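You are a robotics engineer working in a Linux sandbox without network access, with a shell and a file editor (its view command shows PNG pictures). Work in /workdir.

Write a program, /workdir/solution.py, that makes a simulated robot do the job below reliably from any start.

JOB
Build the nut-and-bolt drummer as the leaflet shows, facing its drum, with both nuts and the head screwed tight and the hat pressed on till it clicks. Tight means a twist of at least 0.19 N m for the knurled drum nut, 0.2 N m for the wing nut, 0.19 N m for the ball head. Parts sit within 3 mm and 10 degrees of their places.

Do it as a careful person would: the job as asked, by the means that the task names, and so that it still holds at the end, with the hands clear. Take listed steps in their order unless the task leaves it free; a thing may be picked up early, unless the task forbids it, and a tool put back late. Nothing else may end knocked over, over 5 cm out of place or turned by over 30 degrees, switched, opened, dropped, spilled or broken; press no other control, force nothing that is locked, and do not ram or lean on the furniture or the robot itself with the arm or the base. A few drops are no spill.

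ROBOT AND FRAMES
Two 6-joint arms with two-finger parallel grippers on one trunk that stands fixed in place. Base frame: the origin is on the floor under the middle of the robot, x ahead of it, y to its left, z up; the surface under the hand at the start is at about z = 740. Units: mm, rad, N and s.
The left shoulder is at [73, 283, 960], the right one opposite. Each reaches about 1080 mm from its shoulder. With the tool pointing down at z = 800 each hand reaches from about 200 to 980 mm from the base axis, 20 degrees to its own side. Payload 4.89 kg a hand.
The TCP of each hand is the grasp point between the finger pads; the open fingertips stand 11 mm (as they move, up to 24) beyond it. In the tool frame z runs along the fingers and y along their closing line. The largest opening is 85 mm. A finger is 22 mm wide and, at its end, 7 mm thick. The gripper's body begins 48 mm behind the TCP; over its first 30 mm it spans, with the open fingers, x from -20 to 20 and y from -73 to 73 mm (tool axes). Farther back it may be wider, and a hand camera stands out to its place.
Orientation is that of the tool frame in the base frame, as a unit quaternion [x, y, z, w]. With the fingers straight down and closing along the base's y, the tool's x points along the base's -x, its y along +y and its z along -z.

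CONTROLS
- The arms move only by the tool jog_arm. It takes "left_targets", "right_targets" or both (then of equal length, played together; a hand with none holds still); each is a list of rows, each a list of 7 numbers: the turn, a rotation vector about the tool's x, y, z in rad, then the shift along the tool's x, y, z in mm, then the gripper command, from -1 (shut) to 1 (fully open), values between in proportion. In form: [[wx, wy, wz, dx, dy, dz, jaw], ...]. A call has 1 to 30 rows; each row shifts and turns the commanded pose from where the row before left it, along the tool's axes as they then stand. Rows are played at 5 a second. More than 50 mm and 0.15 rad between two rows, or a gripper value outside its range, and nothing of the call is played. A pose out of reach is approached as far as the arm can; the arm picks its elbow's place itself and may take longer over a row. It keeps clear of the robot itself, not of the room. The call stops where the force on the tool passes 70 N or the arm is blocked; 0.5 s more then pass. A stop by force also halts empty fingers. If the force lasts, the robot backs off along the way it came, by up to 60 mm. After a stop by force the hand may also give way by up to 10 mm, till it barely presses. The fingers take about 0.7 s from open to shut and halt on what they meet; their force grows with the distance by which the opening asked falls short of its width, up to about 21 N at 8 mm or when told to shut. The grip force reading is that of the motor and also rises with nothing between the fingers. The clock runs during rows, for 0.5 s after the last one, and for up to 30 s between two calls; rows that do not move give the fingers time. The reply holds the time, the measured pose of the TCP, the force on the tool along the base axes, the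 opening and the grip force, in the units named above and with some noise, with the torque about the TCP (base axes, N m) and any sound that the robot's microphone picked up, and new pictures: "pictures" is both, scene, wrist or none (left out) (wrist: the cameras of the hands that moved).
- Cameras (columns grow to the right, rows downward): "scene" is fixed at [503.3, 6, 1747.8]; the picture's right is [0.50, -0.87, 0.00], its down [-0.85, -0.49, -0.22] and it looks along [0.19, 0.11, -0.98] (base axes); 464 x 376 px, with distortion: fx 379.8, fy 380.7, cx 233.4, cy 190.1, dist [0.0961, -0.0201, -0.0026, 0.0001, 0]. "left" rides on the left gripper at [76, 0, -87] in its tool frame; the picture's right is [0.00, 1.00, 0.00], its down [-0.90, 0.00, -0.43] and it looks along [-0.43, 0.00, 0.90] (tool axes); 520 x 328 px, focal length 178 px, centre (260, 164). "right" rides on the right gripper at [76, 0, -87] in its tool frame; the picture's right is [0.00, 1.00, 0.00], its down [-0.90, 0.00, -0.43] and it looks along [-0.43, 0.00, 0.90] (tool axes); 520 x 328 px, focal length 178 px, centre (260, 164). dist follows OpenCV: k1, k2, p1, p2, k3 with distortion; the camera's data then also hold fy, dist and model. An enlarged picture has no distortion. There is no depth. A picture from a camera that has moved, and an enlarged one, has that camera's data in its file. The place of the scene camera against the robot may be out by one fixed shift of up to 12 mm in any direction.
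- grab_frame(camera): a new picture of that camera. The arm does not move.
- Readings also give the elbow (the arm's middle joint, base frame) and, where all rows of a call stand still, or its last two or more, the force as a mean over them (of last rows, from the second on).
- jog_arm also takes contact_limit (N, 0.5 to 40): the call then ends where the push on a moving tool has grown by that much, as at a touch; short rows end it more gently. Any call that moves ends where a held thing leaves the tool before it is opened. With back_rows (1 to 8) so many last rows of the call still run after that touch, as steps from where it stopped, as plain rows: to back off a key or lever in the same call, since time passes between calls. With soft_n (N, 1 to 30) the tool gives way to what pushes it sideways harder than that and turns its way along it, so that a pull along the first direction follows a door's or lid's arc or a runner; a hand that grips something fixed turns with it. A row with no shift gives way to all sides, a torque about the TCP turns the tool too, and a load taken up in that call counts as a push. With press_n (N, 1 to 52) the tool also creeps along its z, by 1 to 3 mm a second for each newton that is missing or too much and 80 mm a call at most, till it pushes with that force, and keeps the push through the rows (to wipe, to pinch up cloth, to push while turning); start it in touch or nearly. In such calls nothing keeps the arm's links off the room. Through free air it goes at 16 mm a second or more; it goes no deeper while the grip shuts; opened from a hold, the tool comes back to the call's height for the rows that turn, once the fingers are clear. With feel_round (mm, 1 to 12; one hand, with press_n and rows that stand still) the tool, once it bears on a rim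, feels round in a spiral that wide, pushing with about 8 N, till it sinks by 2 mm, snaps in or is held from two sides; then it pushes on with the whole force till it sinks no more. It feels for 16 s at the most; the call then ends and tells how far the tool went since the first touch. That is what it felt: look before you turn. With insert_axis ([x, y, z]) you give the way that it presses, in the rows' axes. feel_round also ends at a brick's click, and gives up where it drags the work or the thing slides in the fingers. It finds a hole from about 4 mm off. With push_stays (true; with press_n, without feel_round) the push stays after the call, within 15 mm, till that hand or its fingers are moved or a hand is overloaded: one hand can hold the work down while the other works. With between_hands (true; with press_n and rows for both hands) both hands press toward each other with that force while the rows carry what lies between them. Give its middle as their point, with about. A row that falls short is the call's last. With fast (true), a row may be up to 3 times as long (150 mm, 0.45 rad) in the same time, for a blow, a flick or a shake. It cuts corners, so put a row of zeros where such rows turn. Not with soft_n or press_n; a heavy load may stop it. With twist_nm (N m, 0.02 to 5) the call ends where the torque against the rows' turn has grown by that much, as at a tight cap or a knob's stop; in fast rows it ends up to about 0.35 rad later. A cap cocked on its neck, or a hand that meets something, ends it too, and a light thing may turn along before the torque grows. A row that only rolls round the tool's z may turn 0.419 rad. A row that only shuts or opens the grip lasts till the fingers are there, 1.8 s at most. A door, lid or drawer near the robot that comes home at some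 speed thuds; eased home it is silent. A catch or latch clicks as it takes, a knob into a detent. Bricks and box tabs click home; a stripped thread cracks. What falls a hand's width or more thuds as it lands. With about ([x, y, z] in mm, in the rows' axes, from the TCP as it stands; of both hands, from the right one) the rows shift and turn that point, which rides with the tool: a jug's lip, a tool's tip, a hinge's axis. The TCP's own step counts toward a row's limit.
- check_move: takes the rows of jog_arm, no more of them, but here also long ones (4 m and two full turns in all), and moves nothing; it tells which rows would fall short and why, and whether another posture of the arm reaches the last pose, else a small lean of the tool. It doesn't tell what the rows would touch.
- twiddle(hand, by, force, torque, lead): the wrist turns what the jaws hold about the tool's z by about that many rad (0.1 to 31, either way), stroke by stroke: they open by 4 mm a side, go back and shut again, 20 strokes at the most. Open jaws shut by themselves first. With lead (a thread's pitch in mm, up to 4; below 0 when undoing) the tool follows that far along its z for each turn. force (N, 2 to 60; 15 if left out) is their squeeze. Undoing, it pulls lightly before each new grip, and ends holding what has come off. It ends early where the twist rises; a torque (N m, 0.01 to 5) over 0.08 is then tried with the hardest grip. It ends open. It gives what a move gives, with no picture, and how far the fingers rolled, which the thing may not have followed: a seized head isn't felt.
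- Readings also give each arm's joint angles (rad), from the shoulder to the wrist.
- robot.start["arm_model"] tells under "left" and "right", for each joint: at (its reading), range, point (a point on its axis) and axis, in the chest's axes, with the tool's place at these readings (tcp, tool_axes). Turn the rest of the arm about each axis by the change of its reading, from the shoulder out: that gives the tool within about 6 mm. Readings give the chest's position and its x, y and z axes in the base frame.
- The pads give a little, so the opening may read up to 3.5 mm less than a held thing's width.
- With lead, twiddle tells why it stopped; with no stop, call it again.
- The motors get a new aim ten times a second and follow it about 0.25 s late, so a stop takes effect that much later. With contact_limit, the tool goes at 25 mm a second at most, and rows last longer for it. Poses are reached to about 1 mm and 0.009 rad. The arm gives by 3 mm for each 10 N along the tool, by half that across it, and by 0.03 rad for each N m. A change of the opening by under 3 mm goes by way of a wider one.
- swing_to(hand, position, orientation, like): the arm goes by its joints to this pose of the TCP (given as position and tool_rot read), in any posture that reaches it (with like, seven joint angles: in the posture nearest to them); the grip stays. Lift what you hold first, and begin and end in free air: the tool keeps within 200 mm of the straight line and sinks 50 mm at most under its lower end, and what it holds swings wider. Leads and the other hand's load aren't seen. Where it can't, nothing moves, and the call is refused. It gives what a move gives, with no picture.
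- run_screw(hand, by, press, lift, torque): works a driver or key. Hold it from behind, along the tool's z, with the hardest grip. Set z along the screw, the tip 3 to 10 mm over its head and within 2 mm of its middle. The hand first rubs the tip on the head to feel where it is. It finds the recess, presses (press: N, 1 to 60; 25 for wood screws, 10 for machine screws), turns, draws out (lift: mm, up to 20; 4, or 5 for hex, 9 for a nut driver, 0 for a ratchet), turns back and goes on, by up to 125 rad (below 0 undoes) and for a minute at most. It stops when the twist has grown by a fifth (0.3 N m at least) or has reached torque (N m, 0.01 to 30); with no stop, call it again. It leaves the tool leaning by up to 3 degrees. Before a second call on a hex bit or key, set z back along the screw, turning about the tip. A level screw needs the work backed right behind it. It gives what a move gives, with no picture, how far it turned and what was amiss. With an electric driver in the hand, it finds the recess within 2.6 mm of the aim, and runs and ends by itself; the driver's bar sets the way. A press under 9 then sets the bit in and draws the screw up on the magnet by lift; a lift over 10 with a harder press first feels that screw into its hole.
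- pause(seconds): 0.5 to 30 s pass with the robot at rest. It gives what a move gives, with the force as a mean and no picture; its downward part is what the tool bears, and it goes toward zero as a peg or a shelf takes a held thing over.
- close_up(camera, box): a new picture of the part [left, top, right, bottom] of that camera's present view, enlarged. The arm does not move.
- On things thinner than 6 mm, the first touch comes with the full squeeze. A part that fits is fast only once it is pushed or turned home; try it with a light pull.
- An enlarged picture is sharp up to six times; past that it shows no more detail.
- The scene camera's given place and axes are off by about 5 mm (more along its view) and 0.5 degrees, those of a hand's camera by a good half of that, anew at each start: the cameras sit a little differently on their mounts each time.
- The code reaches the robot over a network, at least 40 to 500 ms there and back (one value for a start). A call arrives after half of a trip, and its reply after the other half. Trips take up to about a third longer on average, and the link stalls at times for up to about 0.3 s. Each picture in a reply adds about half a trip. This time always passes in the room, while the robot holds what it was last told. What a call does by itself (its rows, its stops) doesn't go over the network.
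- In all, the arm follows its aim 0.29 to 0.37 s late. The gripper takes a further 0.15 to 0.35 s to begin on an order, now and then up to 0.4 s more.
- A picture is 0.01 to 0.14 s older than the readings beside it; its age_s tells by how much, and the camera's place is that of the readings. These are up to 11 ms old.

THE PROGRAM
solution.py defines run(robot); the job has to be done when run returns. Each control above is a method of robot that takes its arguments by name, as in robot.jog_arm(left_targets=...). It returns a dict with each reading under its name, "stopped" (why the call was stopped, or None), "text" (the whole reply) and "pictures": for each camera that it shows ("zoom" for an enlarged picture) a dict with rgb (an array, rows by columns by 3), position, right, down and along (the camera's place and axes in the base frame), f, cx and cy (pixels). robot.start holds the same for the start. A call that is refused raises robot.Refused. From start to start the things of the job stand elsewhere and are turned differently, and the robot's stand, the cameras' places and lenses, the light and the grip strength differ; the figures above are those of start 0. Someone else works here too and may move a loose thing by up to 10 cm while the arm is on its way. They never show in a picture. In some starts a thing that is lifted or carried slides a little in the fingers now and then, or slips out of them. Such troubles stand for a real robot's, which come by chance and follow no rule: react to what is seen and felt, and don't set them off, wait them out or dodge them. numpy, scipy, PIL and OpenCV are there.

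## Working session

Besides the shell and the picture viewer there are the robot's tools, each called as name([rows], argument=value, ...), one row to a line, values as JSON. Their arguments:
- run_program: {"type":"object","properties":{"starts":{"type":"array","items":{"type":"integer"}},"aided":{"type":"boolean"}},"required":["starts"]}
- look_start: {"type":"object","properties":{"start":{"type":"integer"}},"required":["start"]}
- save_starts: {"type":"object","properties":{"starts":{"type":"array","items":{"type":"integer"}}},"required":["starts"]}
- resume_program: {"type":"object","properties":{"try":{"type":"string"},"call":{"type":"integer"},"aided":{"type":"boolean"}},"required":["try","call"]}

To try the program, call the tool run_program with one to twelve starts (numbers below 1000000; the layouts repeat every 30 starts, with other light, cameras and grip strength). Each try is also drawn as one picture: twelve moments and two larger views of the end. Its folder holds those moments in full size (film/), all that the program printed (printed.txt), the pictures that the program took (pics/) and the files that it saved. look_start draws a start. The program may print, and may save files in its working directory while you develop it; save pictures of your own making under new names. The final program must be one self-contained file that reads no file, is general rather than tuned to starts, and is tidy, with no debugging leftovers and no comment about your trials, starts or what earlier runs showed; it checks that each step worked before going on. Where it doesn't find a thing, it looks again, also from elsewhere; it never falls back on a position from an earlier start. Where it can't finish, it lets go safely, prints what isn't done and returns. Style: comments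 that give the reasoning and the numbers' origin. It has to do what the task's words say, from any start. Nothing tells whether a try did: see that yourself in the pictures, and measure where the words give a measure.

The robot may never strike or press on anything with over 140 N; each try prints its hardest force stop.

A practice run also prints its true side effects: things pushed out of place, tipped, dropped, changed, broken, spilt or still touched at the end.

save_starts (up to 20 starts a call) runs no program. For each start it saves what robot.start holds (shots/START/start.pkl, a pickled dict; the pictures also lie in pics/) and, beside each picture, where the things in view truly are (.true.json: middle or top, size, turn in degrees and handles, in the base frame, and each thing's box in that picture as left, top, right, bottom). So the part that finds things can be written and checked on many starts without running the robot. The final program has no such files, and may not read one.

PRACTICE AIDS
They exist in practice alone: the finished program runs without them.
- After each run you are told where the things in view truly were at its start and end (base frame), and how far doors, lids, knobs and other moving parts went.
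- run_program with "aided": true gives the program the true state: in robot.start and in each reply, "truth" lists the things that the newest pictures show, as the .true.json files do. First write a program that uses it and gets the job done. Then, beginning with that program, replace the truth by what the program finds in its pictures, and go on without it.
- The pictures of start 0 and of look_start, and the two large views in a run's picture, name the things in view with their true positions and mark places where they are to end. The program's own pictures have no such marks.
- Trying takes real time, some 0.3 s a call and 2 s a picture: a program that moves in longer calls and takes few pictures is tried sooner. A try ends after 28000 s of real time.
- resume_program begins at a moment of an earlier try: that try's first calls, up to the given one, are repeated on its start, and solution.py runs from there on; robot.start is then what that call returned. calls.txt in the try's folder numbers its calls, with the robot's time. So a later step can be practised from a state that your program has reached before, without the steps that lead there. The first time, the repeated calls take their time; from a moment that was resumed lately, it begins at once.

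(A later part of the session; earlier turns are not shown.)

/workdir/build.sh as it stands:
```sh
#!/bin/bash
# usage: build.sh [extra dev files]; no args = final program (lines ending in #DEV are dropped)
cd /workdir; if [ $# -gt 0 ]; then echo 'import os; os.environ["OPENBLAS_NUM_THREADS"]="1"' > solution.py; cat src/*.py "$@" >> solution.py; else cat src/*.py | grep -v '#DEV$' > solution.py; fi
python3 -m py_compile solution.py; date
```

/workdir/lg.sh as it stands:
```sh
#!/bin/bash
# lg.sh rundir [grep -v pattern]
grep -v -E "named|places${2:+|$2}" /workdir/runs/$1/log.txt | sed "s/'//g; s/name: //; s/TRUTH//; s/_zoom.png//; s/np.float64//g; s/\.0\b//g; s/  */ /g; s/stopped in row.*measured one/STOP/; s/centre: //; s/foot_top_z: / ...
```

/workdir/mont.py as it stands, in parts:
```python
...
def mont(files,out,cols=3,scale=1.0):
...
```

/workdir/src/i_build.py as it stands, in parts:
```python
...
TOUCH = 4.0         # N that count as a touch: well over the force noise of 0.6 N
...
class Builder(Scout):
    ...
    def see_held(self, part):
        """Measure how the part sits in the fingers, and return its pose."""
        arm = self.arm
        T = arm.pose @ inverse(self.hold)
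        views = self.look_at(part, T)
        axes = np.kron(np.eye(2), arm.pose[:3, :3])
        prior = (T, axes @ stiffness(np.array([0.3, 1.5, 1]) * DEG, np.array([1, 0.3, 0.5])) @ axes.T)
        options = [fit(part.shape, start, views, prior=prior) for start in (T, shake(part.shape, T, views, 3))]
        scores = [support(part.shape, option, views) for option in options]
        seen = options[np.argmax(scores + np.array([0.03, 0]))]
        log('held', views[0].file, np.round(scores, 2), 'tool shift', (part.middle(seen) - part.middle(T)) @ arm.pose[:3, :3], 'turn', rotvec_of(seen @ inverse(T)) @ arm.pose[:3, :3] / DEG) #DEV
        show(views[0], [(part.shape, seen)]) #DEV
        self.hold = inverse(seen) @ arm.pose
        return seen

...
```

View /workdir/runs/014_start1/film.png

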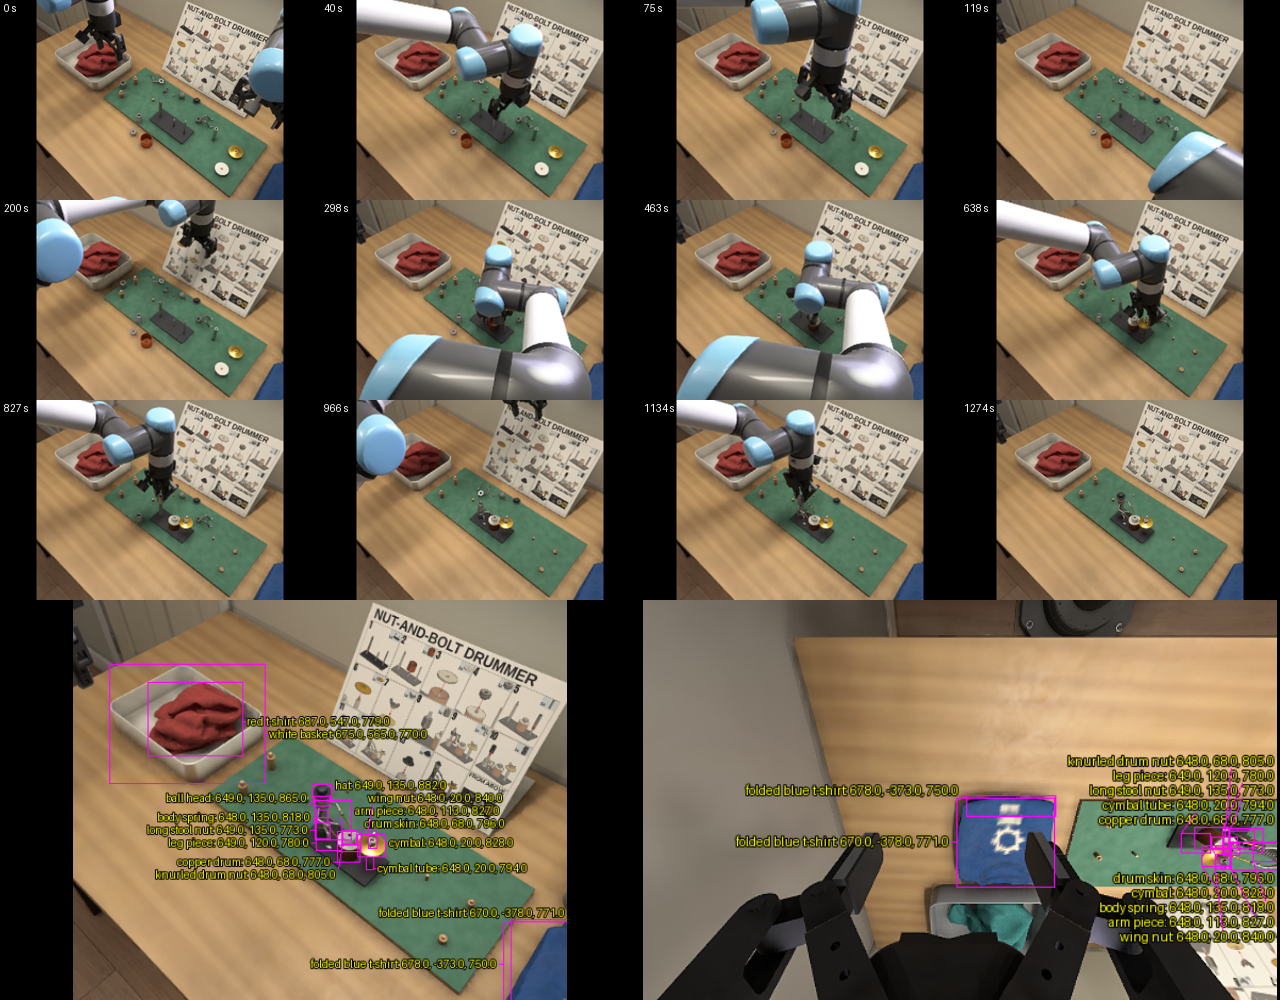

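```bash
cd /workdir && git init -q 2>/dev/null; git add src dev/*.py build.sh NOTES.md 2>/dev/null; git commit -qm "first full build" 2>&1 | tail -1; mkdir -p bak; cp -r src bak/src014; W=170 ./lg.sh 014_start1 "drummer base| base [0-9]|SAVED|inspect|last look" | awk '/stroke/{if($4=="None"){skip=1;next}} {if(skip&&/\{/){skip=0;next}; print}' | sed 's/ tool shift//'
```

```text
bash: line 85: git: command not found
 15 base [646.4 78.78 751. ] [(0.3710780867039599), (0.667862779649562)]
 23 leaflet [865.3 109.63 740.02] [ 0.01 -0.02 0.67] 0.5963844352432465
 72 cal left [645.25 79.96 750.99] [ 0.05 0.02 -90.07] [ 1.43 -1.49 -2.06] [ 0.08 -0.13 -0.21] 7 0.642483629335976
 83 leaflet [862.2 109.27 739.94] [-0. -0.02 0.84] 0.5976808337226944
 176 cal right [645.14 80.33 750.73] [ 0.08 -0. -90.03] [ 3.39 0.2 -7.21] [-0.07 0.08 0.12] 7 0.622784886049467
 440 plan right 0.41 42 52 final True lean 0 0 tip [0. 0. 5.] goal [645.13 68.32 758.72]
 456 held 220 [0.73 0.73] [-0.5 0.07 -0.46] turn [-0.01 0.07 0. ]
 460 held 223 [0.73 0.73] [ 0.19 -0.04 0.11] turn [ 0.01 0.01 -0. ]
 461 miss [-0.34 -0.55 48.7 ] [-0.16 0. -0.12]
 468 lowered to 0.2 of 1.1368683772161603e-13 [-0.2 0. 0.3]
 472 seated 229 0.77 [-0.05 -0.29 0.06] [0.06 0.06 0.01]
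 473 {copper drum, [645, 68, 777], yaw: 80, tilt: 0, [759, 795]}
 485 plan right 0.92 44 54 final True lean 0 0 tip [ 0. 0. -3.] goal [645.35 68.11 799.71]
 503 held 245 [0.8 0.8] [-0.12 0.03 0.21] turn [-0.13 0.06 0. ]
 507 held 248 [0.81 0.81] [ 0.19 -0.06 0.13] turn [-0.1 -0.1 -0. ]
 508 miss [-0.7 0.61 12.53] [ 0.23 -0.01 0.04]
 511 lowered to 5 of 4.999995643517309 [-0.3 -0.7 -0.2]
 516 seated 254 0.86 [0.2 0.06 0.06] [-0.07 -0.02 0.01]
 517 {drum skin, [645, 68, 796], yaw: -136, tilt: 0, [795, 798]}
 527 plan right 0.58 24.4 34.4 final True lean 2 0 tip [0. 0. 3.] goal [644.93 68.08 797.71]
 542 held 270 [0.4 0.42] [-0.46 -0.03 0. ] turn [0.01 0.38 0.07]
 545 held 273 [0.41 0.45] [-0.13 -0.25 0.13] turn [-0.02 1.93 0.07]
 546 miss [ 0.87 -0.16 10.25] [-1.97 -0.48 0.08]
 551 lowered to 6 of 5.5 [-0.2 -0.7 -0.4]
 593 {knurled drum nut, [645, 68, 811], yaw: 121, tilt: 0, [804, 818]}
 783 stroke 6.69 STOP [ 0.04 0.01 -0.12]
 796 {knurled drum nut, [644, 68, 805], yaw: 118, tilt: 0, [798, 812]}
 806 stroke 6.74 STOP [-0.01 0.02 -0.15]
 808 {knurled drum nut, [644, 68, 805], yaw: 103, tilt: 0, [798, 812]}
 817 EXP 0.2 0.01 True [ 0.03 -0.03 -0.18]
 819 {knurled drum nut, [644, 68, 805], yaw: 102, tilt: 0, [798, 812]}
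 828 EXP 0.3 0.03 True [ 0.04 0.01 -0.18]
 830 {knurled drum nut, [644, 68, 805], yaw: 101, tilt: 0, [798, 812]}
 842 EXP 0.35 0.09 True [ 0. 0.03 -0.03]
 844 {knurled drum nut, [644, 68, 805], yaw: 98, tilt: 0, [798, 812]}
 855 EXP 0.4 0.08 True [ 0.02 0. -0.03]
 856 {knurled drum nut, [644, 68, 805], yaw: 95, tilt: 0, [798, 812]}
 880 EXP 0.5 0.85 False [-0.02 0. 0.25]
 882 {knurled drum nut, [644, 68, 805], yaw: 93, tilt: 0, [798, 812]}
 887 seated 364 0.44 [-0.06 -0.04 -0.27] [ 0.63 0.71 -0.38]
 888 {knurled drum nut, [644, 68, 805], yaw: 93, tilt: 0, [798, 812]}
 899 plan right 0.38 12 22 final True lean 0 0 tip [ 0. 0. 26.] goal [643.33 20.7 770.67]
 912 held 379 [0.73 0.73] [ 0.02 0. -0.01] turn [ 0.08 0.25 -0. ]
 916 held 382 [0.71 0.68] [0.12 0.2 0.06] turn [-0.09 -0.11 0. ]
 917 miss [-0.12 0.4 81.83] [-0.36 0.01 -0.11]
 923 lowered to 11.8 of 11.999991318957996 [ 0.3 -0.7 -0.4]
 928 seated 389 0.66 [0.29 0.22 0. ] [ 0.05 0.06 -0. ]
 929 {cymbal tube, [644, 20, 794], yaw: -92, tilt: 0, [759, 829]}
 938 plan right 1.13 48 58 final True lean 0 0 tip [ 0. 0. -6.] goal [643.86 20.71 825.67]
 952 held 403 [0.69 0.69] [0.14 0.19 0.11] turn [ 0.14 1. -0.02]
 955 held 406 [0.7 0.71] [ 0.05 -0.35 -0.09] turn [ 0.14 -0.09 -0.04]
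 956 miss [-0.67 -0.07 15.85] [ 0.1 -0.04 0.2 ]
 960 lowered to 8.9 of 0 [ 0.1 -0.3 0.1]
 964 lowered to 8.6 of 0 [0.2 0. 0.3]
 967 held 413 [0.21 0.67] [-0.49 0.2 0.14] turn [ 0.08 6.75 -0.09]
 968 miss [-0.95 0.05 14.44] [ 0.15 -6.8 -0.23]
 971 lowered to -0.3 of 0 [-0.3 -0.1 -0.3]
 976 seated 419 0.76 [ 0.12 -0.25 0.01] [ 0.03 1. -0.03]
 977 {cymbal tube, [644, 20, 794], yaw: -92, tilt: 0, [759, 829]}
 977 {cymbal, [644, 21, 828], yaw: -98, tilt: 0, [826, 831]}
 990 plan left 0.62 13 23 final True lean 0 0 tip [0. 0. 1.9] goal [645.15 19.9 830.95]
 1004 held 435 [0.33 0.33] [-0.1 0.01 -0.06] turn [-0.01 0.02 -0.11]
 1008 held 438 [0.34 0.32] [-0.06 -0.12 -0.08] turn [-0.01 -0.16 -0.31]
 1009 miss [-0.76 0.61 9.94] [0.13 0.41 0.56]
 1014 lowered to 5.7 of 5.5 [-1.6 0.3 1. ]
 1051 {wing nut, [645, 20, 845], yaw: 17, tilt: 0, [836, 854]}
 1275 stroke 6.01 STOP [ 0.01 0.03 -0.11]
 1286 {wing nut, [648, 20, 840], yaw: -117, tilt: 0, [831, 849]}
 1303 stroke 6.07 STOP [-0.03 -0.01 0.05]
 1305 {wing nut, [648, 20, 840], yaw: -138, tilt: 0, [831, 849]}
 1316 EXP 0.2 0.02 True [ 0.02 -0.01 -0.02]
 1318 {wing nut, [648, 20, 840], yaw: -140, tilt: 0, [831, 849]}
 1328 EXP 0.3 0.05 True [-0.02 0.01 -0.01]
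 1330 {wing nut, [648, 20, 840], yaw: -142, tilt: 0, [831, 849]}
 1340 EXP 0.35 0.08 True [0. 0.02 0.06]
 1341 {wing nut, [648, 20, 840], yaw: -146, tilt: 0, [831, 849]}
 1361 EXP 0.4 0.12 True [ 0. -0.03 -0.06]
 1363 {wing nut, [647, 20, 840], yaw: -153, tilt: 0, [831, 849]}
 1378 EXP 0.5 0.09 True [-0.02 0.01 0.1 ]
 1380 {wing nut, [647, 20, 840], yaw: -157, tilt: 0, [831, 849]}
 1386 seated 556 0.6 [ 0.21 0.23 -0.61] [-0.22 0.35 3.3 ]
 1387 {wing nut, [647, 20, 840], yaw: -157, tilt: 0, [831, 849]}
 1398 plan left 0.66 23.8 33.8 final True lean 0 0 tip [ 0. 0. 18.7] goal [646.99 135.56 771.02]
 1412 held 570 [0.67 0.67] [ 0.8 0.23 -0.05] turn [0.05 0.13 0.13]
 1416 held 573 [0.66 0.67] [-0.38 -0.3 -0.2 ] turn [ 0.01 0.13 -0.11]
 1417 miss [ 0.43 0.16 100.85] [-0.52 0.02 0.24]
 1422 lowered to 88.7 of 11.999996525987854 [-0.7 0.4 0.5]
 1425 lowered to 88.5 of 11.999996525987854 [-0.3 0.1 1.3]
 1428 held 579 [0.72 0.72] [ 0.55 -0.15 0.07] turn [ 0.01 -0.01 -0.01]
 1428 miss [-0.11 -0.24 90.78] [-0.05 0. -0.01]
 1432 lowered to 88.1 of 11.999996525987854 [ 0.3 0.1 -0.1]
 1439 lowered to 54.9 of 11.999996525987854 [-1.1 -1.1 -1.2]
 1446 lowered to 26.2 of 11.999996525987854 [-0.2 -0.1 -0.6]
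 1451 lowered to 13.1 of 11.999996525987854 [-0.8 -0.4 -0.3]
 1456 seated 589 0.72 [-0.19 -0.12 1.08] [ 0.12 -0.2 0.88]
 1457 {long stool nut, [648, 135, 773], yaw: 151, tilt: 0, [759, 787]}
 1467 plan left 1.13 24.7 34.7 final True lean 2 30 tip [-0.75 0. 4.7 ] goal [647.37 134.86 792.02]
 1485 held 603 [0.4 0.44] [-1.15 0.24 0.14] turn [ 0.02 -0.37 0.2 ]
 1489 held 606 [0.46 0.39] [ 0.27 -0.31 0.1 ] turn [-0.08 -0.14 0.53]
 1490 miss [-0.37 0.24 73.69] [-0.01 -0.13 -0.77]
 1494 lowered to 59.2 of 4.999998528817514 [ 0.3 -0.8 1.6]
 1497 lowered to 59.1 of 4.999998528817514 [-0.5 -1. 0.8]
 1501 held 613 [0.46 0.43] [ 0.25 -0.06 0.01] turn [-0.01 0.54 -0.17]
 1503 miss [-0.61 0.5 62.15] [ 0.05 0.41 -0.51]
 1508 lowered to 60.1 of 4.999998528817514 [-0.4 -0.3 0.5]
 1511 lowered to 60.1 of 4.999998528817514 [ 1.6 -0.1 0.2]
 1514 held 619 [0.47 0.45] [0.02 0.03 0.01] turn [-0.02 0.04 0.02]
 1515 miss [-0.42 0.28 62.28] [-0.23 0.04 -0.05]
 1523 lowered to 5.4 of 4.999998528817514 [ 0.6 0.3 -0.1]
 1528 seated 625 0.51 [ 0.64 -0.24 -1.73] [-0.84 1.43 -0.13]
 1528 {leg piece, [648, 121, 784], yaw: -90, tilt: 3, [763, 804]}
 1541 plan left 0.41 20 30 final True lean 0 0 tip [0. 0. 6.] goal [647.49 135.68 799.02]
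 1556 held 639 [0.64 0.64] [0.02 0.15 0.07] turn [-0.01 -0.45 0.05]
 1561 held 643 [0.64 0.64] [-0.04 -0.07 0.15] turn [-0.01 -0.12 0.03]
 1562 miss [ 0.03 -0.16 61.47] [0.35 0.56 0.06]
 1571 lowered to 0.3 of 0 [ 0. -0.6 0.6]
 1576 seated 649 0.53 [ 0.34 0.05 -1.67] [-0.27 -0.48 0. ]
 1577 {body spring, [647, 135, 818], yaw: -34, tilt: 0, [799, 837]}
 1589 plan left 1.3 21.4 31.4 final True lean 22 0 tip [-0. 6. 6.3] goal [647.72 135.27 837.02]
 1604 MISHAP arm piece the fingers are 11 mm apart, not 21
 1701 plan left 1 21.4 31.4 final True lean 23 0 tip [0. 0. 4.3] goal [647.72 135.27 837.02]
 1720 held 723 [0.43 0.46] [ 0.6 0.06 -0.47] turn [-0.3 -2.67 -2.31]
 1724 held 726 [0.5 0.5] [ 0.19 0.17 -0.09] turn [-0.25 -0.02 -0.18]
 1725 miss [ 0.07 0.26 23.31] [-0.08 0.09 0.01]
 1731 lowered to 0.9 of 1.1368683772161603e-13 [ 1. -0.2 2.1]
 1736 seated 732 0.45 [-0.01 -0.11 -0.25] [-0.99 -1.08 0.8 ]
 1737 {arm piece, [647, 113, 828], yaw: -91, tilt: 0, [806, 849]}
 1757 plan left 1.32 26.9 36.9 final True lean 0 0 tip [0. 0. 5.55] goal [646.81 135.42 849.02]
 1772 held 748 [0.67 0.67] [ 0.2 -0.28 0.07] turn [0. 0.56 0. ]
 1776 held 751 [0.66 0.66] [ 0.03 -0.22 -0.03] turn [-0.01 0.11 0. ]
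 1777 miss [ 0.43 -0.02 11.02] [ 0.06 -0.2 0.05]
 1780 lowered to 7 of 6.5 [0.7 0.9 0.9]
 1814 {ball head, [647, 135, 869], yaw: 60, tilt: 0, [853, 884]}
 1919 stroke 4.68 STOP [ 0.01 0. -0.13]
 1930 {ball head, [647, 135, 865], yaw: 51, tilt: 0, [849, 880]}
 1941 stroke 4.72 STOP [-0.02 -0.03 -0.18]
 1942 {ball head, [647, 136, 865], yaw: 36, tilt: 0, [849, 880]}
 1950 EXP 0.2 0.01 True [ 0.02 -0.02 -0.16]
 1951 {ball head, [647, 136, 865], yaw: 35, tilt: 0, [849, 880]}
 1960 EXP 0.3 0.02 True [ 0. -0.02 -0.16]
 1962 {ball head, [647, 136, 865], yaw: 33, tilt: 0, [849, 880]}
 1972 EXP 0.35 0.03 True [ 0.04 0.02 -0.14]
 1974 {ball head, [647, 136, 865], yaw: 31, tilt: 0, [849, 880]}
 1997 EXP 0.4 0.54 True [-0.01 -0.02 -0.17]
 1998 {ball head, [648, 136, 865], yaw: 28, tilt: 0, [849, 880]}
 2023 EXP 0.5 0.84 False [0.02 0. 0.17]
 2024 {ball head, [648, 136, 865], yaw: 24, tilt: 0, [849, 880]}
 2031 seated 824 0.56 [ 0.28 -0.31 0.3 ] [ 0.17 0.1 -0.04]
 2032 {ball head, [648, 136, 865], yaw: 24, tilt: 0, [849, 880]}
 2043 plan left 0.93 18.6 28.6 final True lean 0 0 tip [0. 0. 3.03] goal [647.09 135.6 874.52]
 2058 held 838 [0.63 0.62] [ 0.04 -0.17 -0.34] turn [-0.01 0.45 0.01]
 2061 held 841 [0.62 0.63] [ 0.6 -0.18 -0.05] turn [-0.01 0.24 0.09]
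 2062 miss [ 1.36 -0.96 8.91] [ 0.09 -0.34 0.01]
 2066 lowered to 4.1 of 4.400000000000006 [ 0.5 0.1 -0.6]
 2072 {hat, [648, 136, 882], yaw: 30, tilt: 0, [874, 889]}
 2081 {hat, [648, 136, 882], yaw: 30, tilt: 0, [874, 889]}
 2091 {hat, [648, 136, 882], yaw: 30, tilt: 0, [874, 889]}
 2100 {hat, [648, 135, 882], yaw: 30, tilt: 0, [874, 889]}
 2111 {hat, [649, 135, 882], yaw: 30, tilt: 0, [874, 889]}
 2123 seated 858 0.65 [0.17 0.24 1.38] [-0.45 -1.06 0.03]
 2124 {hat, [649, 135, 882], yaw: 30, tilt: 0, [874, 889]}
```

```bash
cd /workdir && cat > cl.sh <<'E'
#!/bin/bash
# cl.sh rundir from to
awk -v a=$2 -v b=$3 '$1>=a&&$1<=b' /workdir/runs/$1/calls.log | sed "s/ q \[.*, \([-0-9.]*\)\] / q6 \1 /; s/jog_arm //; s/'//g; s/,//g; s/stopped in row \([0-9]*\) ([a-z ]*): the force on the tool changed by as much as was asked; the commanded pose now lies on the rows line as far along as the tool got/TOUCH\1/; s/stopped in row \([0-9]*\) ([a-z ]*): the torque grew by the amount asked; the commanded pose is now the measured one/TWIST\1/; s/contact_limit/cl/" | cut -c1-${W:-260}
E
chmod +x cl.sh; ./cl.sh 014_start1 786 803; ./cl.sh 014_start10 814 828; grep -h " press " runs/014_start1/log.txt | head -1 | cut -c1-400; echo; cat runs/014*/calls.log | sed 's/.* q \[[^]]*\] *//; s/[0-9.]\+/N/g; s/left\|right//' | sort | uniq -c; for s in 7 12; do ./lg.sh 014_start$s "drummer base|SAVED|inspect|last look" | sed 's/ tool shift//' | tac | sed '/ plan /q' | tac | head -42; done
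```

```text
787 t 1251.2 l 1  p [647.3 135.2 910.3] o 18.6 27.6 F [0.4 -0.8 -0.2] M [0.03 0.0 0.0] q6 0.243 
788 t 1252.7 l 3 {cl: 6.0} p [647.8 135.4 905.6] o 18.6 28.2 F [0.5 0.1 -0.6] M [-0.01 0.04 0.02] q6 0.243 
789 t 1254.8 l 6 {press_n: 10} p [647.5 135.6 902.4] o 18.6 28.0 F [-0.9 0.2 7.5] M [0.01 0.01 0.01] q6 0.243 heard: snap
791 t 1257.2 l 6 {press_n: 20} p [648.2 135.3 900.7] o 18.6 27.5 F [-4.2 1.3 18.9] M [0.0 0.13 -0.04] q6 0.243 
793 t 1259.7 l 6 {press_n: 30} p [648.4 135.3 900.6] o 18.6 28.1 F [-5.8 2.1 28.0] M [0.03 0.18 -0.05] q6 0.241 
795 t 1262.1 l 6 {press_n: 40} p [648.6 135.2 900.5] o 18.6 28.1 F [-7.6 4.1 37.8] M [0.07 0.29 -0.01] q6 0.241 
797 t 1264.5 l 6 {press_n: 50} p [649.2 135.3 900.6] o 18.6 28.2 F [-9.8 3.6 47.8] M [0.08 0.41 -0.03] q6 0.241 
799 t 1267.2 l 1  p [649.3 135.3 900.7] o 28.8 0.0 F [-1.0 -1.0 -0.4] M [-0.05 0.02 0.04] q6 0.241 
800 t 1270.0 l 6  p [648.4 135.6 900.8] o 29.1 0.1 F [0.3 -0.1 0.6] M [-0.03 0.02 -0.02] q6 0.239 
803 t 1274.3 l 13  p [450.3 478.1 1066.6] o 85.0 0.0 F [0.1 0.4 0.7] M [-0.01 0.0 -0.01] q6 -0.489 
815 t 1181.8 l 1  p [746.7 136.8 909.6] o 18.8 27.6 F [0.3 -0.6 -0.1] M [-0.01 0.01 0.0] q6 0.195 
816 t 1183.1 l 3 {cl: 6.0} p [746.5 136.6 907.1] o 18.8 28.0 F [-1.3 -0.2 2.8] M [0.04 0.02 0.01] q6 0.195 
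817 t 1185.0 l 6 {press_n: 10} p [745.7 136.5 901.9] o 18.8 28.3 F [-2.2 1.0 10.1] M [0.04 0.11 -0.01] q6 0.195 heard: snap
819 t 1187.1 l 6 {press_n: 20} p [746.0 136.7 900.7] o 18.8 28.2 F [-4.3 1.6 18.9] M [0.06 0.07 -0.01] q6 0.195 
821 t 1189.2 l 6 {press_n: 30} p [746.2 136.7 900.7] o 18.8 28.0 F [-6.6 2.1 28.5] M [0.06 0.17 -0.03] q6 0.195 
823 t 1191.2 l 6 {press_n: 40} p [746.5 136.6 900.5] o 18.8 28.1 F [-8.6 3.0 40.4] M [0.1 0.3 0.01] q6 0.195 
825 t 1193.3 l 6 {press_n: 50} p [746.9 136.3 900.1] o 18.8 28.5 F [-11.0 4.5 49.4] M [0.1 0.39 -0.02] q6 0.194 
827 t 1195.7 l 1  p [747.0 136.3 900.2] o 29.0 0.1 F [0.5 -0.1 0.6] M [-0.01 -0.01 -0.02] q6 0.194 
828 t 1197.4 l 5  p [746.5 136.6 899.8] o 29.0 0.3 F [1.1 -0.4 3.6] M [-0.02 -0.02 0.0] q6 0.194 
 2070 press 10 [647.5 135.6 902.4] {'stopped': None, 'time': 1254.8, 'chest position': [-0.3, 0.2, 960.2], 'chest axes': [[1.0, 0.0, 0.0002], [0.0, 1.0, 0.0], [-0.0002, 0.0, 1.0]], 'heard': 'snap', 'truth': [{'name': 'copper drum', 'centre': [647.0, 68.0, 777.0], 'size': [42.0, 42.0, 36.0], 'yaw': 79.0, 'tilt': 0, 'foot_top_z': [759.0, 795.0]}, {'name': 'drum skin', 'centre': [647.0, 68.0, 796.0],

   1498 
      2 heard: snap
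      1 heard: thud | stopped in row N ( hand): the held thing left the tool; the commanded pose is now the measured one
     66 stopped in row N ( hand): the force on the tool changed by as much as was asked; the commanded pose now lies on the row's line, as far along as the tool got
     64 stopped in row N ( hand): the torque grew by the amount asked; the commanded pose is now the measured one
 1309 plan left 1.12 24.7 34.7 final True lean 16 30 tip [-1.5 0. 3.4] goal [549.08 137.71 792.18]
 1327 held 627 [0.34 0.42] [-0.61 0.61 0.26] turn [ 0.16 -0.71 0.43]
 1328 base 628 0.41 [-0.29 -0.37 0. ] [ 0. 0. -0.48]
 1330 held 630 [0.4 0.42] [-0.17 0.05 0.07] turn [-0.03 -1.13 -0.06]
 1331 base 631 0.47 [ 0.09 -0.09 -0. ] [ 0. -0. 0.36]
 1331 miss [-0.37 1.06 72.02] [ 0.27 -1.32 -0.66]
 1335 lowered to 58.3 of 4.999994730134404 [ 2.2 -3. -3. ]
 1338 lowered to 47.9 of 4.999994730134404 [-0.6 -1.5 -0.5]
 1342 lowered to 30.1 of 4.999994730134404 [-0.5 -0.9 -2. ]
 1345 lowered to 29.3 of 4.999994730134404 [-0.8 0.8 -2.2]
 1350 held 638 [0.43 0.44] [-0.4 0.04 -0.02] turn [ 0.03 -0.61 -0.06]
 1351 base 639 0.46 [ 0.07 -0.02 0. ] [ 0. -0. -0.04]
 1351 miss [ 0.12 0.29 30.78] [-0.05 -0.75 0.05]
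 1357 lowered to 29.6 of 4.999994730134404 [-0.2 -0.7 -3.2]
 1360 lowered to 28.5 of 4.999994730134404 [ 0.2 -1.1 -3.2]
 1363 lowered to 27.4 of 4.999994730134404 [ 0.3 -0.8 -2.4]
 1365 lowered to 26.6 of 4.999994730134404 [ 0. -0.9 -3.6]
 1369 held 647 [0.44 0.4 ] [-0.33 -0.03 -0.02] turn [ 0.01 -0.37 -0.07]
 1370 base 648 0.48 [0.05 0.02 0. ] [ 0. -0. 0.01]
 1370 miss [ 0.31 0.19 28.64] [-0.02 -0.45 0.1 ]
 1374 lowered to 27.7 of 4.999994730134404 [ 1. 0.2 -3.4]
 1379 held 652 [0.43 0.44] [0.01 0.12 0.12] turn [ 0.03 -0.18 0.06]
 1380 base 653 0.5 [0.14 0.18 0. ] [ 0. -0. -0.22]
 1380 miss [ 0.18 0.18 30.39] [-0.13 -0.12 0.14]
 1385 lowered to 29.6 of 4.999994730134404 [ 0.2 -1.6 -3.7]
 1389 held 657 [0.42 0.4 ] [0.02 0.06 0.06] turn [0.01 0.04 0.05]
 1390 base 658 0.5 [-0.11 0.42 0. ] [0. 0. 0.22]
 1390 miss [ 0.26 -0.03 32.36] [-0.16 -0.07 -0.11]
 1396 lowered to 32 of 4.999994730134404 [ 1.1 -2.3 -3.4]
 1400 held 662 [0.43 0.43] [-0.01 -0.09 0.08] turn [-0.02 0.07 -0.25]
 1401 base 663 0.43 [-0.05 0.41 0. ] [ 0. -0. 0.58]
 1401 miss [ 0.22 -0.49 34.81] [ 0. -0.01 -0.49]
 1406 lowered to 34.3 of 4.999994730134404 [-1.2 -1. -2.9]
 1410 held 667 [0.42 0.45] [-1.88 0.35 -0.22] turn [ 0.11 -3.72 -1.11]
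 1411 base 668 0.44 [-0.23 0.36 0. ] [ 0. -0. -0.24]
 1411 miss [ 1.54 0.26 34.37] [ 0.73 -3.66 1.17]
 1417 lowered to 34.6 of 4.999994730134404 [ 0.4 -2.6 -3.1]
 1421 held 672 [0.42 0.44] [-0.39 0.01 -0.09] turn [-0.01 -1.7 -0.02]
 1422 base 673 0.37 [ 0.55 -0.3 -0. ] [-0. -0. 0.44]
 1422 miss [-0.15 -0.59 36.06] [ 0.01 -1.51 -0.3 ]
 1427 lowered to 35.9 of 4.999994730134404 [ 0.3 -0.5 -3.2]
 1431 held 677 [0.43 0.46] [ 0.09 -0.02 -0. ] turn [-0. -1.49 -0.02]
 1328 plan right 2.31 24.7 34.7 final True lean 2 29 tip [-0.75 0. 9.5 ] goal [646.84 137.21 786.96]
 1341 held 623 [0.4 0.37] [-0.42 -0.03 0.17] turn [-0.05 -0.11 0.39]
 1342 base 624 0.5 [-0.02 -0.03 0. ] [ 0. 0. -0.05]
 1345 held 627 [0.46 0.4 ] [-0.04 0.01 0.05] turn [-0.01 0.62 0.1 ]
 1346 base 628 0.47 [ 0.18 -0.01 0. ] [ 0. -0. -0.08]
 1346 miss [ 0.23 -0.3 73.68] [-0.06 0.67 -0.06]
 1349 lowered to 59.5 of 0 [-0.1 -1.2 -0.3]
 1352 lowered to 59.7 of 0 [-0.5 -0.3 -0.5]
 1354 held 633 [0.42 0.36] [-0.12 0.01 -0.09] turn [-0.01 0.02 0.14]
 1355 base 634 0.41 [-0.12 0.39 -0. ] [-0. -0. 0.17]
 1355 miss [-0.1 0.49 61.68] [ 0.09 -0. -0.31]
 1358 lowered to 60 of 0 [ 0.6 -0.8 0.7]
 1361 lowered to 59.6 of 0 [ 0.7 -0.8 -0.2]
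 1364 held 639 [0.42 0.37] [ 0.09 0.01 -0.07] turn [0.03 0.14 0.19]
 1365 base 640 0.38 [-0.04 -0.01 0. ] [-0. -0. -0.16]
 1365 miss [-0.09 -0.03 62.71] [-0.01 0.08 0.11]
 1368 lowered to 59.5 of 0 [ 0.3 -0.7 -0.2]
 1370 lowered to 58.8 of 0 [ 0.1 0.3 -1.3]
 1373 held 645 [0.41 0.36] [ 0.24 -0.04 -0.03] turn [ 0. -0.27 -0.15]
 1373 base 646 0.41 [ 0.39 0.15 -0. ] [-0. 0. 0.14]
 1373 miss [-0.03 -0.55 61.68] [ 0.07 -0.19 0.1 ]
 1376 lowered to 59.5 of 0 [-0.1 -0.2 -0.2]
 1379 lowered to 59.2 of 0 [ 0.5 -0.9 0.6]
 1381 held 651 [0.43 0.4 ] [-0.12 -0.07 0.04] turn [ 0.03 -0.02 0.12]
 1382 base 652 0.42 [-0.19 -0.11 0. ] [-0. -0. -0.05]
 1382 miss [-0.3 0.04 62.48] [-0.02 -0.2 0.06]
 1386 lowered to 51.1 of 0 [-1.1 -1. -4.9]
 1390 lowered to 50.2 of 0 [ 0.3 -1.7 -3. ]
 1394 held 657 [0.4 0.36] [-0.05 -0. 0.01] turn [0.02 0.44 0.2 ]
 1396 base 658 0.44 [0.26 0.27 0. ] [-0. 0. 0.28]
 1396 miss [ 0.62 -0.36 51.29] [ 0.04 0.39 -0.34]
 1400 lowered to 50.6 of 0 [ 0.2 -0.1 -1.1]
 1406 held 662 [0.4 0.39] [-0.29 -0.09 -0. ] turn [0.03 0.21 0.25]
 1407 base 663 0.46 [-0.59 -0.05 -0. ] [-0. -0. -0.23]
 1407 miss [ 0.31 0.53 53.16] [-0.35 0.35 -0.26]
 1411 lowered to 51.1 of 0 [ 0.1 -1.6 -2.2]
 1413 lowered to 51 of 0 [-0.6 -4. 0.2]
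 1417 held 668 [0.43 0.38] [0.1 0.04 0.02] turn [ 0.06 -0.06 -0.09]
 1418 base 669 0.44 [-0.44 0.15 -0. ] [-0. -0. -0.21]
 1418 miss [ 0.51 0.57 51.39] [-0.03 -0.21 -0.02]
 1423 lowered to 50.7 of 0 [ 0.6 -0.3 -1.4]
 1426 held 673 [0.41 0.36] [ 0.11 -0.07 -0.04] turn [ 0.03 -0. 0.06]
```

```bash
cd /workdir && ./cl.sh 014_start7 578 604; python3 -c "
from mont import mont
mont(['runs/014_start7/fits/630.jpg','runs/014_start7/fits/647.jpg','runs/014_start12/fits/657.jpg','runs/014_start7/pics/648_zoom.png'],'/tmp/m.png',2,0.6)" ; cat mont.py; ls runs/014_start7/film
```

```text
578 t 765.8 l 29  p [549.0 126.7 891.6] o 23.1 34.4 F [-0.1 -0.4 1.0] M [0.03 0.0 0.05] q6 -1.005 
581 t 767.6 l 4 {cl: 4.0} p [549.0 126.9 883.2] o 23.1 33.8 F [-0.5 -0.1 -0.9] M [0.0 0.0 -0.01] q6 -1.004 
584 t 768.7 l 1  p [548.3 125.9 883.4] o 23.1 34.5 F [0.7 0.6 -0.5] M [0.0 0.0 -0.02] q6 -0.984 
585 t 770.5 l 21 {cl: 6.0} p [548.1 126.1 869.3] o 23.1 33.8 F [2.2 -3.0 -3.0] M [-0.08 -0.07 -0.05] q6 -0.986 TOUCH6
586 t 772.2 l 17 {cl: 6.0} p [548.5 126.0 858.9] o 23.1 33.7 F [-0.6 -1.5 -0.5] M [0.02 0.02 0.01] q6 -0.984 TOUCH6
587 t 774.3 l 14 {cl: 6.0} p [548.4 125.9 841.0] o 23.1 34.7 F [-0.5 -0.9 -2.0] M [-0.03 0.01 -0.02] q6 -0.981 TOUCH8
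588 t 775.5 l 9 {cl: 6.0} p [548.5 125.9 840.2] o 23.1 33.9 F [-0.8 0.8 -2.2] M [-0.03 0.03 -0.02] q6 -0.981 TOUCH3
589 t 776.8 l 3  p [548.6 126.2 842.1] o 23.1 34.5 F [-2.5 -2.8 -2.6] M [-0.08 0.0 0.01] q6 -0.983 
592 t 777.9 l 1  p [548.6 125.9 842.3] o 23.1 34.6 F [-1.6 0.8 -0.5] M [-0.03 0.04 -0.01] q6 -0.976 
593 t 779.1 l 9 {cl: 6.0} p [548.6 125.9 840.8] o 23.1 34.7 F [-0.2 -0.7 -3.2] M [-0.06 -0.02 -0.05] q6 -0.976 TOUCH3
594 t 780.3 l 9 {cl: 6.0} p [548.6 125.9 839.7] o 23.1 34.9 F [0.2 -1.1 -3.2] M [-0.07 0.01 -0.03] q6 -0.977 TOUCH3
595 t 781.5 l 8 {cl: 6.0} p [548.7 126.1 838.6] o 23.1 34.4 F [0.3 -0.8 -2.4] M [-0.07 0.02 -0.02] q6 -0.976 TOUCH3
596 t 782.7 l 8 {cl: 6.0} p [548.6 125.8 837.8] o 23.1 34.7 F [0.0 -0.9 -3.6] M [-0.06 -0.05 -0.03] q6 -0.976 TOUCH3
597 t 784.0 l 3  p [548.6 126.0 840.1] o 23.1 33.8 F [0.2 -0.9 -2.9] M [-0.04 0.02 -0.03] q6 -0.976 
600 t 785.1 l 1  p [548.6 125.8 840.3] o 23.1 34.0 F [0.1 0.2 -0.1] M [-0.05 0.0 -0.03] q6 -0.97 
601 t 786.3 l 8 {cl: 6.0} p [548.5 125.8 839.0] o 23.1 34.0 F [1.0 0.2 -3.4] M [-0.07 -0.01 -0.05] q6 -0.97 TOUCH3
602 t 787.5 l 3  p [548.8 126.0 841.9] o 23.1 34.2 F [-1.6 -4.3 -4.0] M [-0.11 0.04 -0.02] q6 -0.974 
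import sys
from PIL import Image, ImageDraw
def mont(files,out,cols=3,scale=1.0):
    ims=[Image.open(f).convert('RGB') if isinstance(f,str) else Image.fromarray(f) for f in files]
    w=int(max(i.width for i in ims)*scale);h=int(max(i.height for i in ims)*scale)
    rows=(len(ims)+cols-1)//cols
    W=Image.new('RGB',(w*cols,h*rows))
    for k,i in enumerate(ims):
        i=i.resize((int(i.width*scale),int(i.height*scale)),Image.LANCZOS)
        if isinstance(files[k],str): ImageDraw.Draw(i).text((2,2),files[k].split('/')[-1],fill=(255,255,0))
        W.paste(i,(w*(k%cols),h*(k//cols)))
    W.save(out)
if __name__=='__main__':
    mont(sys.argv[4:],sys.argv[1],int(sys.argv[2]),float(sys.argv[3]))
00_0s.png
01_27s.png
02_69s.png
03_96s.png
04_125s.png
05_200s.png
06_249s.png
07_348s.png
08_431s.png
09_534s.png
10_738s.png
11_814s.png
```

View /tmp/m.png

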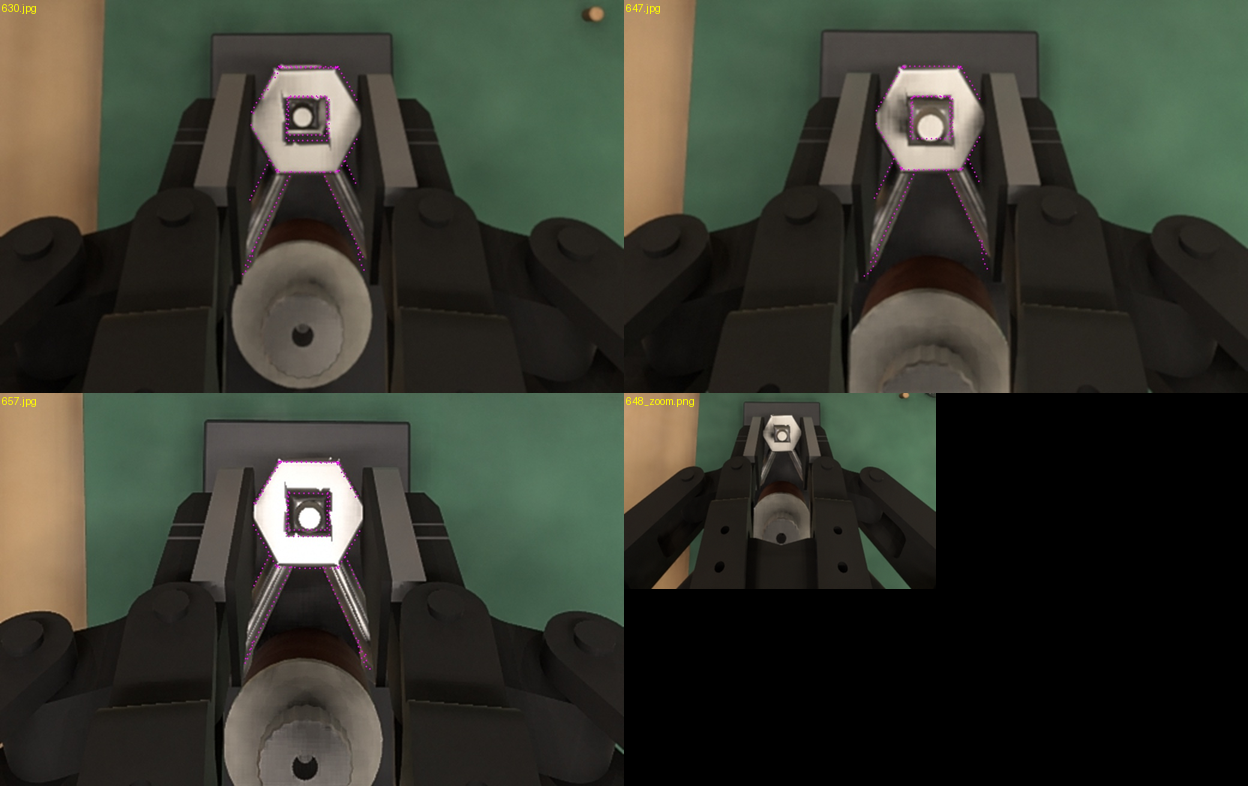

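```bash
cd /workdir && for s in 7 10 1; do echo == $s; grep -B3 -A8 MISHAP runs/014_start$s/log.txt | cut -c1-230 | grep -v -E "held| base |miss|lowered"; done; grep -h -B4 thud runs/014*/calls.log | cut -c1-100; for s in 7 10 12; do ./lg.sh 014_start$s "drummer base| base [0-9]" | grep -E -A2 "lowered to .* of (5.5|6.5)|STOP" | grep -v -E "^--|EXP|None" | cut -c1-90; ./lg.sh 014_start$s | grep -E "False" | cut -c1-60;  done; grep -h -E "last look" runs/014*/log.txt | awk '{printf "%s ", $5}'
```

```text
== 7
 1184 inspect long stool nut 0.53 [492.52 313.05 764.75] [0.11 0.22 0.18] 1
 1184 plan left 0.65 23.8 33.8 final True lean 0.0 0.0 tip [ 0.   0.  18.7] goal [546.95 138.   771.18]
 1188 last look 543_zoom.png 0.01 [0.02 0.02 0.02]
 1188 MISHAP long stool nut it no longer lies where it was measured
 1198 inspect long stool nut 0.01 [492.1  312.56 764.33] [-0.42 -0.48 -0.43] 3
 1210 places [472. 436.] [524. 278.]
 1231   named long stool nut 0.39 [526.44 271.81 765.2 ] 0
 1242 inspect long stool nut 0.46 [526.05 271.71 764.97] [-0.38 -0.11 -0.22] 1
 1242 plan left 0.65 23.8 33.8 final True lean 0.0 0.0 tip [ 0.   0.  18.7] goal [546.95 138.   771.18]
 1245 last look 581_zoom.png 0.6 [-0.   -0.08  0.37]
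 1248 MISHAP long stool nut the fingers met something on their way in
 1257 inspect long stool nut 0.48 [526.2  271.74 764.98] [0.15 0.04 0.01] 0
 1257 plan left 0.65 23.8 33.8 final True lean 0.0 0.0 tip [ 0.   0.  18.7] goal [546.95 138.   771.18]
 1260 last look 592_zoom.png 0.59 [-0.26 -0.13  0.23]
== 10
  863 inspect wing nut 0.52 [909.06  -5.77 759.8 ] [ 0.08 -0.15 -0.06] 1
  863 plan right 3.99 13.0 23.0 final False lean 15.0 15.0 tip [-1.16  0.    4.47] goal [789.64 -60.66 750.82]
  869 last look 407_zoom.png 0.02 [ 0.03 -0.09 -0.02]
  869 MISHAP wing nut it no longer lies where it was measured
  881 inspect wing nut 0.03 [908.39  -5.31 761.66] [-0.66  0.46  1.86] 4
  907 places [801. -71.] [861.  55.] [921.  66.] [ 967. -184.] [ 994. -184.]
  957   named wing nut 0.43 [857.58  51.97 759.64] 0
  972 inspect wing nut 0.52 [857.32  51.76 760.06] [-0.26 -0.2   0.42] 1
  972 plan left 0.63 13.0 23.0 final True lean 1.0 0.0 tip [0.  0.  1.9] goal [745.12  20.3  830.83]
  975 last look 467_zoom.png 0.57 [-0.19  0.09 -0.05]
== 1
 1589 inspect arm piece 0.44 [793.51 285.04 755.57] [-0.04  0.12 -0.46] 23
 1589 plan left 1.3 21.4 31.4 final True lean 22.0 0.0 tip [-0.   6.   6.3] goal [647.72 135.27 837.02]
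 1593 last look 658_zoom.png 0.52 [-0.07 -0.14  0.11]
 1604 MISHAP arm piece the fingers are 11 mm apart, not 21
 1635 places [566. 438.] [881. 322.] [770. 244.] [773. 204.] [738. 213.] [702. -72.]
 1689   named arm piece 0.43 [760.49 220.02 756.24] 23
 1701 inspect arm piece 0.43 [760.41 220.05 755.97] [-0.08  0.04 -0.27] 23
 1701 plan left 1.0 21.4 31.4 final True lean 23.0 0.0 tip [0.  0.  4.3] goal [647.72 135.27 837.02]
 1706 last look 718_zoom.png 0.49 [-0.16  0.07  0.13]
606 t 941.5 jog_arm l 6  p [777.2, 241.4, 805.9] o 31.4 0.1 F [0.6, -0.9, 0.3] M [0.02, -0.01, 0.01]
608 t 944.4 jog_arm l 8 {'contact_limit': 4.0} p [778.7, 251.1, 783.7] o 31.4 0.1 F [-0.3, -0.3, 0.6
609 t 946.1 jog_arm l 1  p [778.8, 251.2, 783.9] o 23.3 29.3 F [0.0, 0.5, 0.7] M [0.04, 0.01, -0.03]
610 t 947.6 jog_arm l 3  p [779.4, 251.8, 803.9] o 23.3 28.7 F [-0.1, 0.1, -0.8] M [0.02, -0.04, -0.
611 t 952.1 jog_arm l 28  p [706.3, 185.0, 907.8] o 11.3 0.0 F [0.1, 0.3, 0.1] M [-0.03, 0.0, 0.03] 
 475 lowered to 4.8 of 5.5 [-1.4 0.9 0.7]
 515 {knurled drum nut, [545, 68, 810], yaw: -178, tilt: 0, [803, 817]}
 677 stroke 6.03 STOP [ 0.02 -0.01 -0.12]
 684 {knurled drum nut, [544, 68, 805], yaw: 51, tilt: 0, [798, 812]}
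 698 stroke 6.12 STOP [-0.04 0.03 -0.14]
 699 {knurled drum nut, [544, 68, 805], yaw: 35, tilt: 0, [798, 812]}
 872 lowered to 6.4 of 5.5 [0.1 0.7 0.3]
 900 {wing nut, [543, 20, 845], yaw: 82, tilt: 0, [836, 854]}
 1083 stroke 6.07 STOP [-0.02 -0.01 -0.09]
 1091 {wing nut, [550, 22, 840], yaw: -52, tilt: 0, [831, 849]}
 1106 stroke 6.13 STOP [-0.01 -0.03 -0.1 ]
 1107 {wing nut, [550, 22, 840], yaw: -70, tilt: 0, [831, 849]}
 761 EXP 0.5 0.84 False [0. 0.01 0.18]
 489 lowered to 5.4 of 5.5 [-1.5 -0.2 -1.6]
 527 {knurled drum nut, [745, 69, 810], yaw: -156, tilt: 0, [803, 817]}
 690 stroke 6.03 STOP [-0.02 -0.02 -0.16]
 699 {knurled drum nut, [743, 69, 805], yaw: 64, tilt: 0, [798, 812]}
 710 stroke 6.1 STOP [ 0.02 -0.02 -0.18]
 711 {knurled drum nut, [743, 69, 805], yaw: 54, tilt: 0, [798, 812]}
 992 lowered to 6.2 of 5.5 [-2.3 0.9 0.6]
 1024 {wing nut, [743, 21, 845], yaw: 177, tilt: 0, [836, 854]}
 1209 stroke 6.08 STOP [-0.01 0.01 -0.1 ]
 1219 {wing nut, [745, 21, 840], yaw: 33, tilt: 0, [831, 849]}
 1229 stroke 6.14 STOP [-0.01 -0.01 -0.06]
 1230 {wing nut, [745, 21, 840], yaw: 21, tilt: 0, [831, 849]}
 1656 lowered to 6.5 of 6.5 [-0.7 -0.7 -0.6]
 1685 {ball head, [746, 136, 869], yaw: -113, tilt: 0, [853, 884]}
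 1790 stroke 4.67 STOP [ 0.04 -0.01 -0.15]
 1798 {ball head, [746, 137, 865], yaw: -126, tilt: 0, [849, 880]}
 1805 stroke 4.7 STOP [ 0.03 -0.03 -0.22]
 1806 {ball head, [746, 137, 865], yaw: -137, tilt: 0, [849, 880]}
 775 EXP 0.5 0.84 False [-0.02 0.02 0.31]
 863 plan right 3.99 13 23 final False lean 15 15 tip [-1.16
 1559 plan left 4.44 26.9 36.9 final False lean 15 15 tip [1
 1594 plan left 7.06 26.9 32.9 final False lean 28 60 tip [-
 1870 EXP 0.5 0.84 False [ 0.03 -0.02 0.18]
 490 lowered to 5.4 of 5.5 [-0.3 0.1 -1.6]
 528 {knurled drum nut, [643, 68, 810], yaw: 86, tilt: 0, [803, 817]}
 683 stroke 6.03 STOP [0.01 0.03 0.01]
 692 {knurled drum nut, [643, 68, 805], yaw: -54, tilt: 0, [798, 812]}
 701 stroke 6.1 STOP [ 0.02 -0.01 -0.25]
 702 {knurled drum nut, [643, 68, 805], yaw: -65, tilt: 0, [798, 812]}
 912 lowered to 7.3 of 5.5 [0.7 0.6 0.2]
 914 lowered to 7.2 of 5.5 [-0.8 0.3 3.5]
 917 held 451 [0.55 0.55] tool shift [0.66 0.09 0.04] turn [ 0.01 -0.02 0.18]
 918 miss [-0.25 1.8 9.4 ] [0.23 0.18 0.7 ]
 924 lowered to 6.1 of 5.5 [-3. -1.7 0.3]
 951 {wing nut, [642, 20, 845], yaw: 44, tilt: 0, [836, 854]}
 1151 stroke 6.07 STOP [-0.02 0.01 -0.12]
 1159 {wing nut, [641, 22, 840], yaw: -93, tilt: 0, [831, 849]}
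 1173 stroke 6.13 STOP [-0.04 -0.05 -0.12]
 1175 {wing nut, [640, 22, 840], yaw: -113, tilt: 0, [831, 849]}
 761 EXP 0.5 0.84 False [-0.01 -0.01 0.34]
0.73 0.82 0.43 0.69 0.8 0.57 0.69 0.49 0.57 0.52 0.49 0.69 0.7 0.68 0.81 0.44 0.62 0.8 0.02 0.57 0.68 0.55 0.54 0.45 0.51 0.64 0.68 0.66 0.8 0.8 0.49 0.71 0.76 0.61 0.47 0.56 0.74 0.79 0.49 0.64 0.75 0.48 0.01 0.6 0.59 0.49 
```

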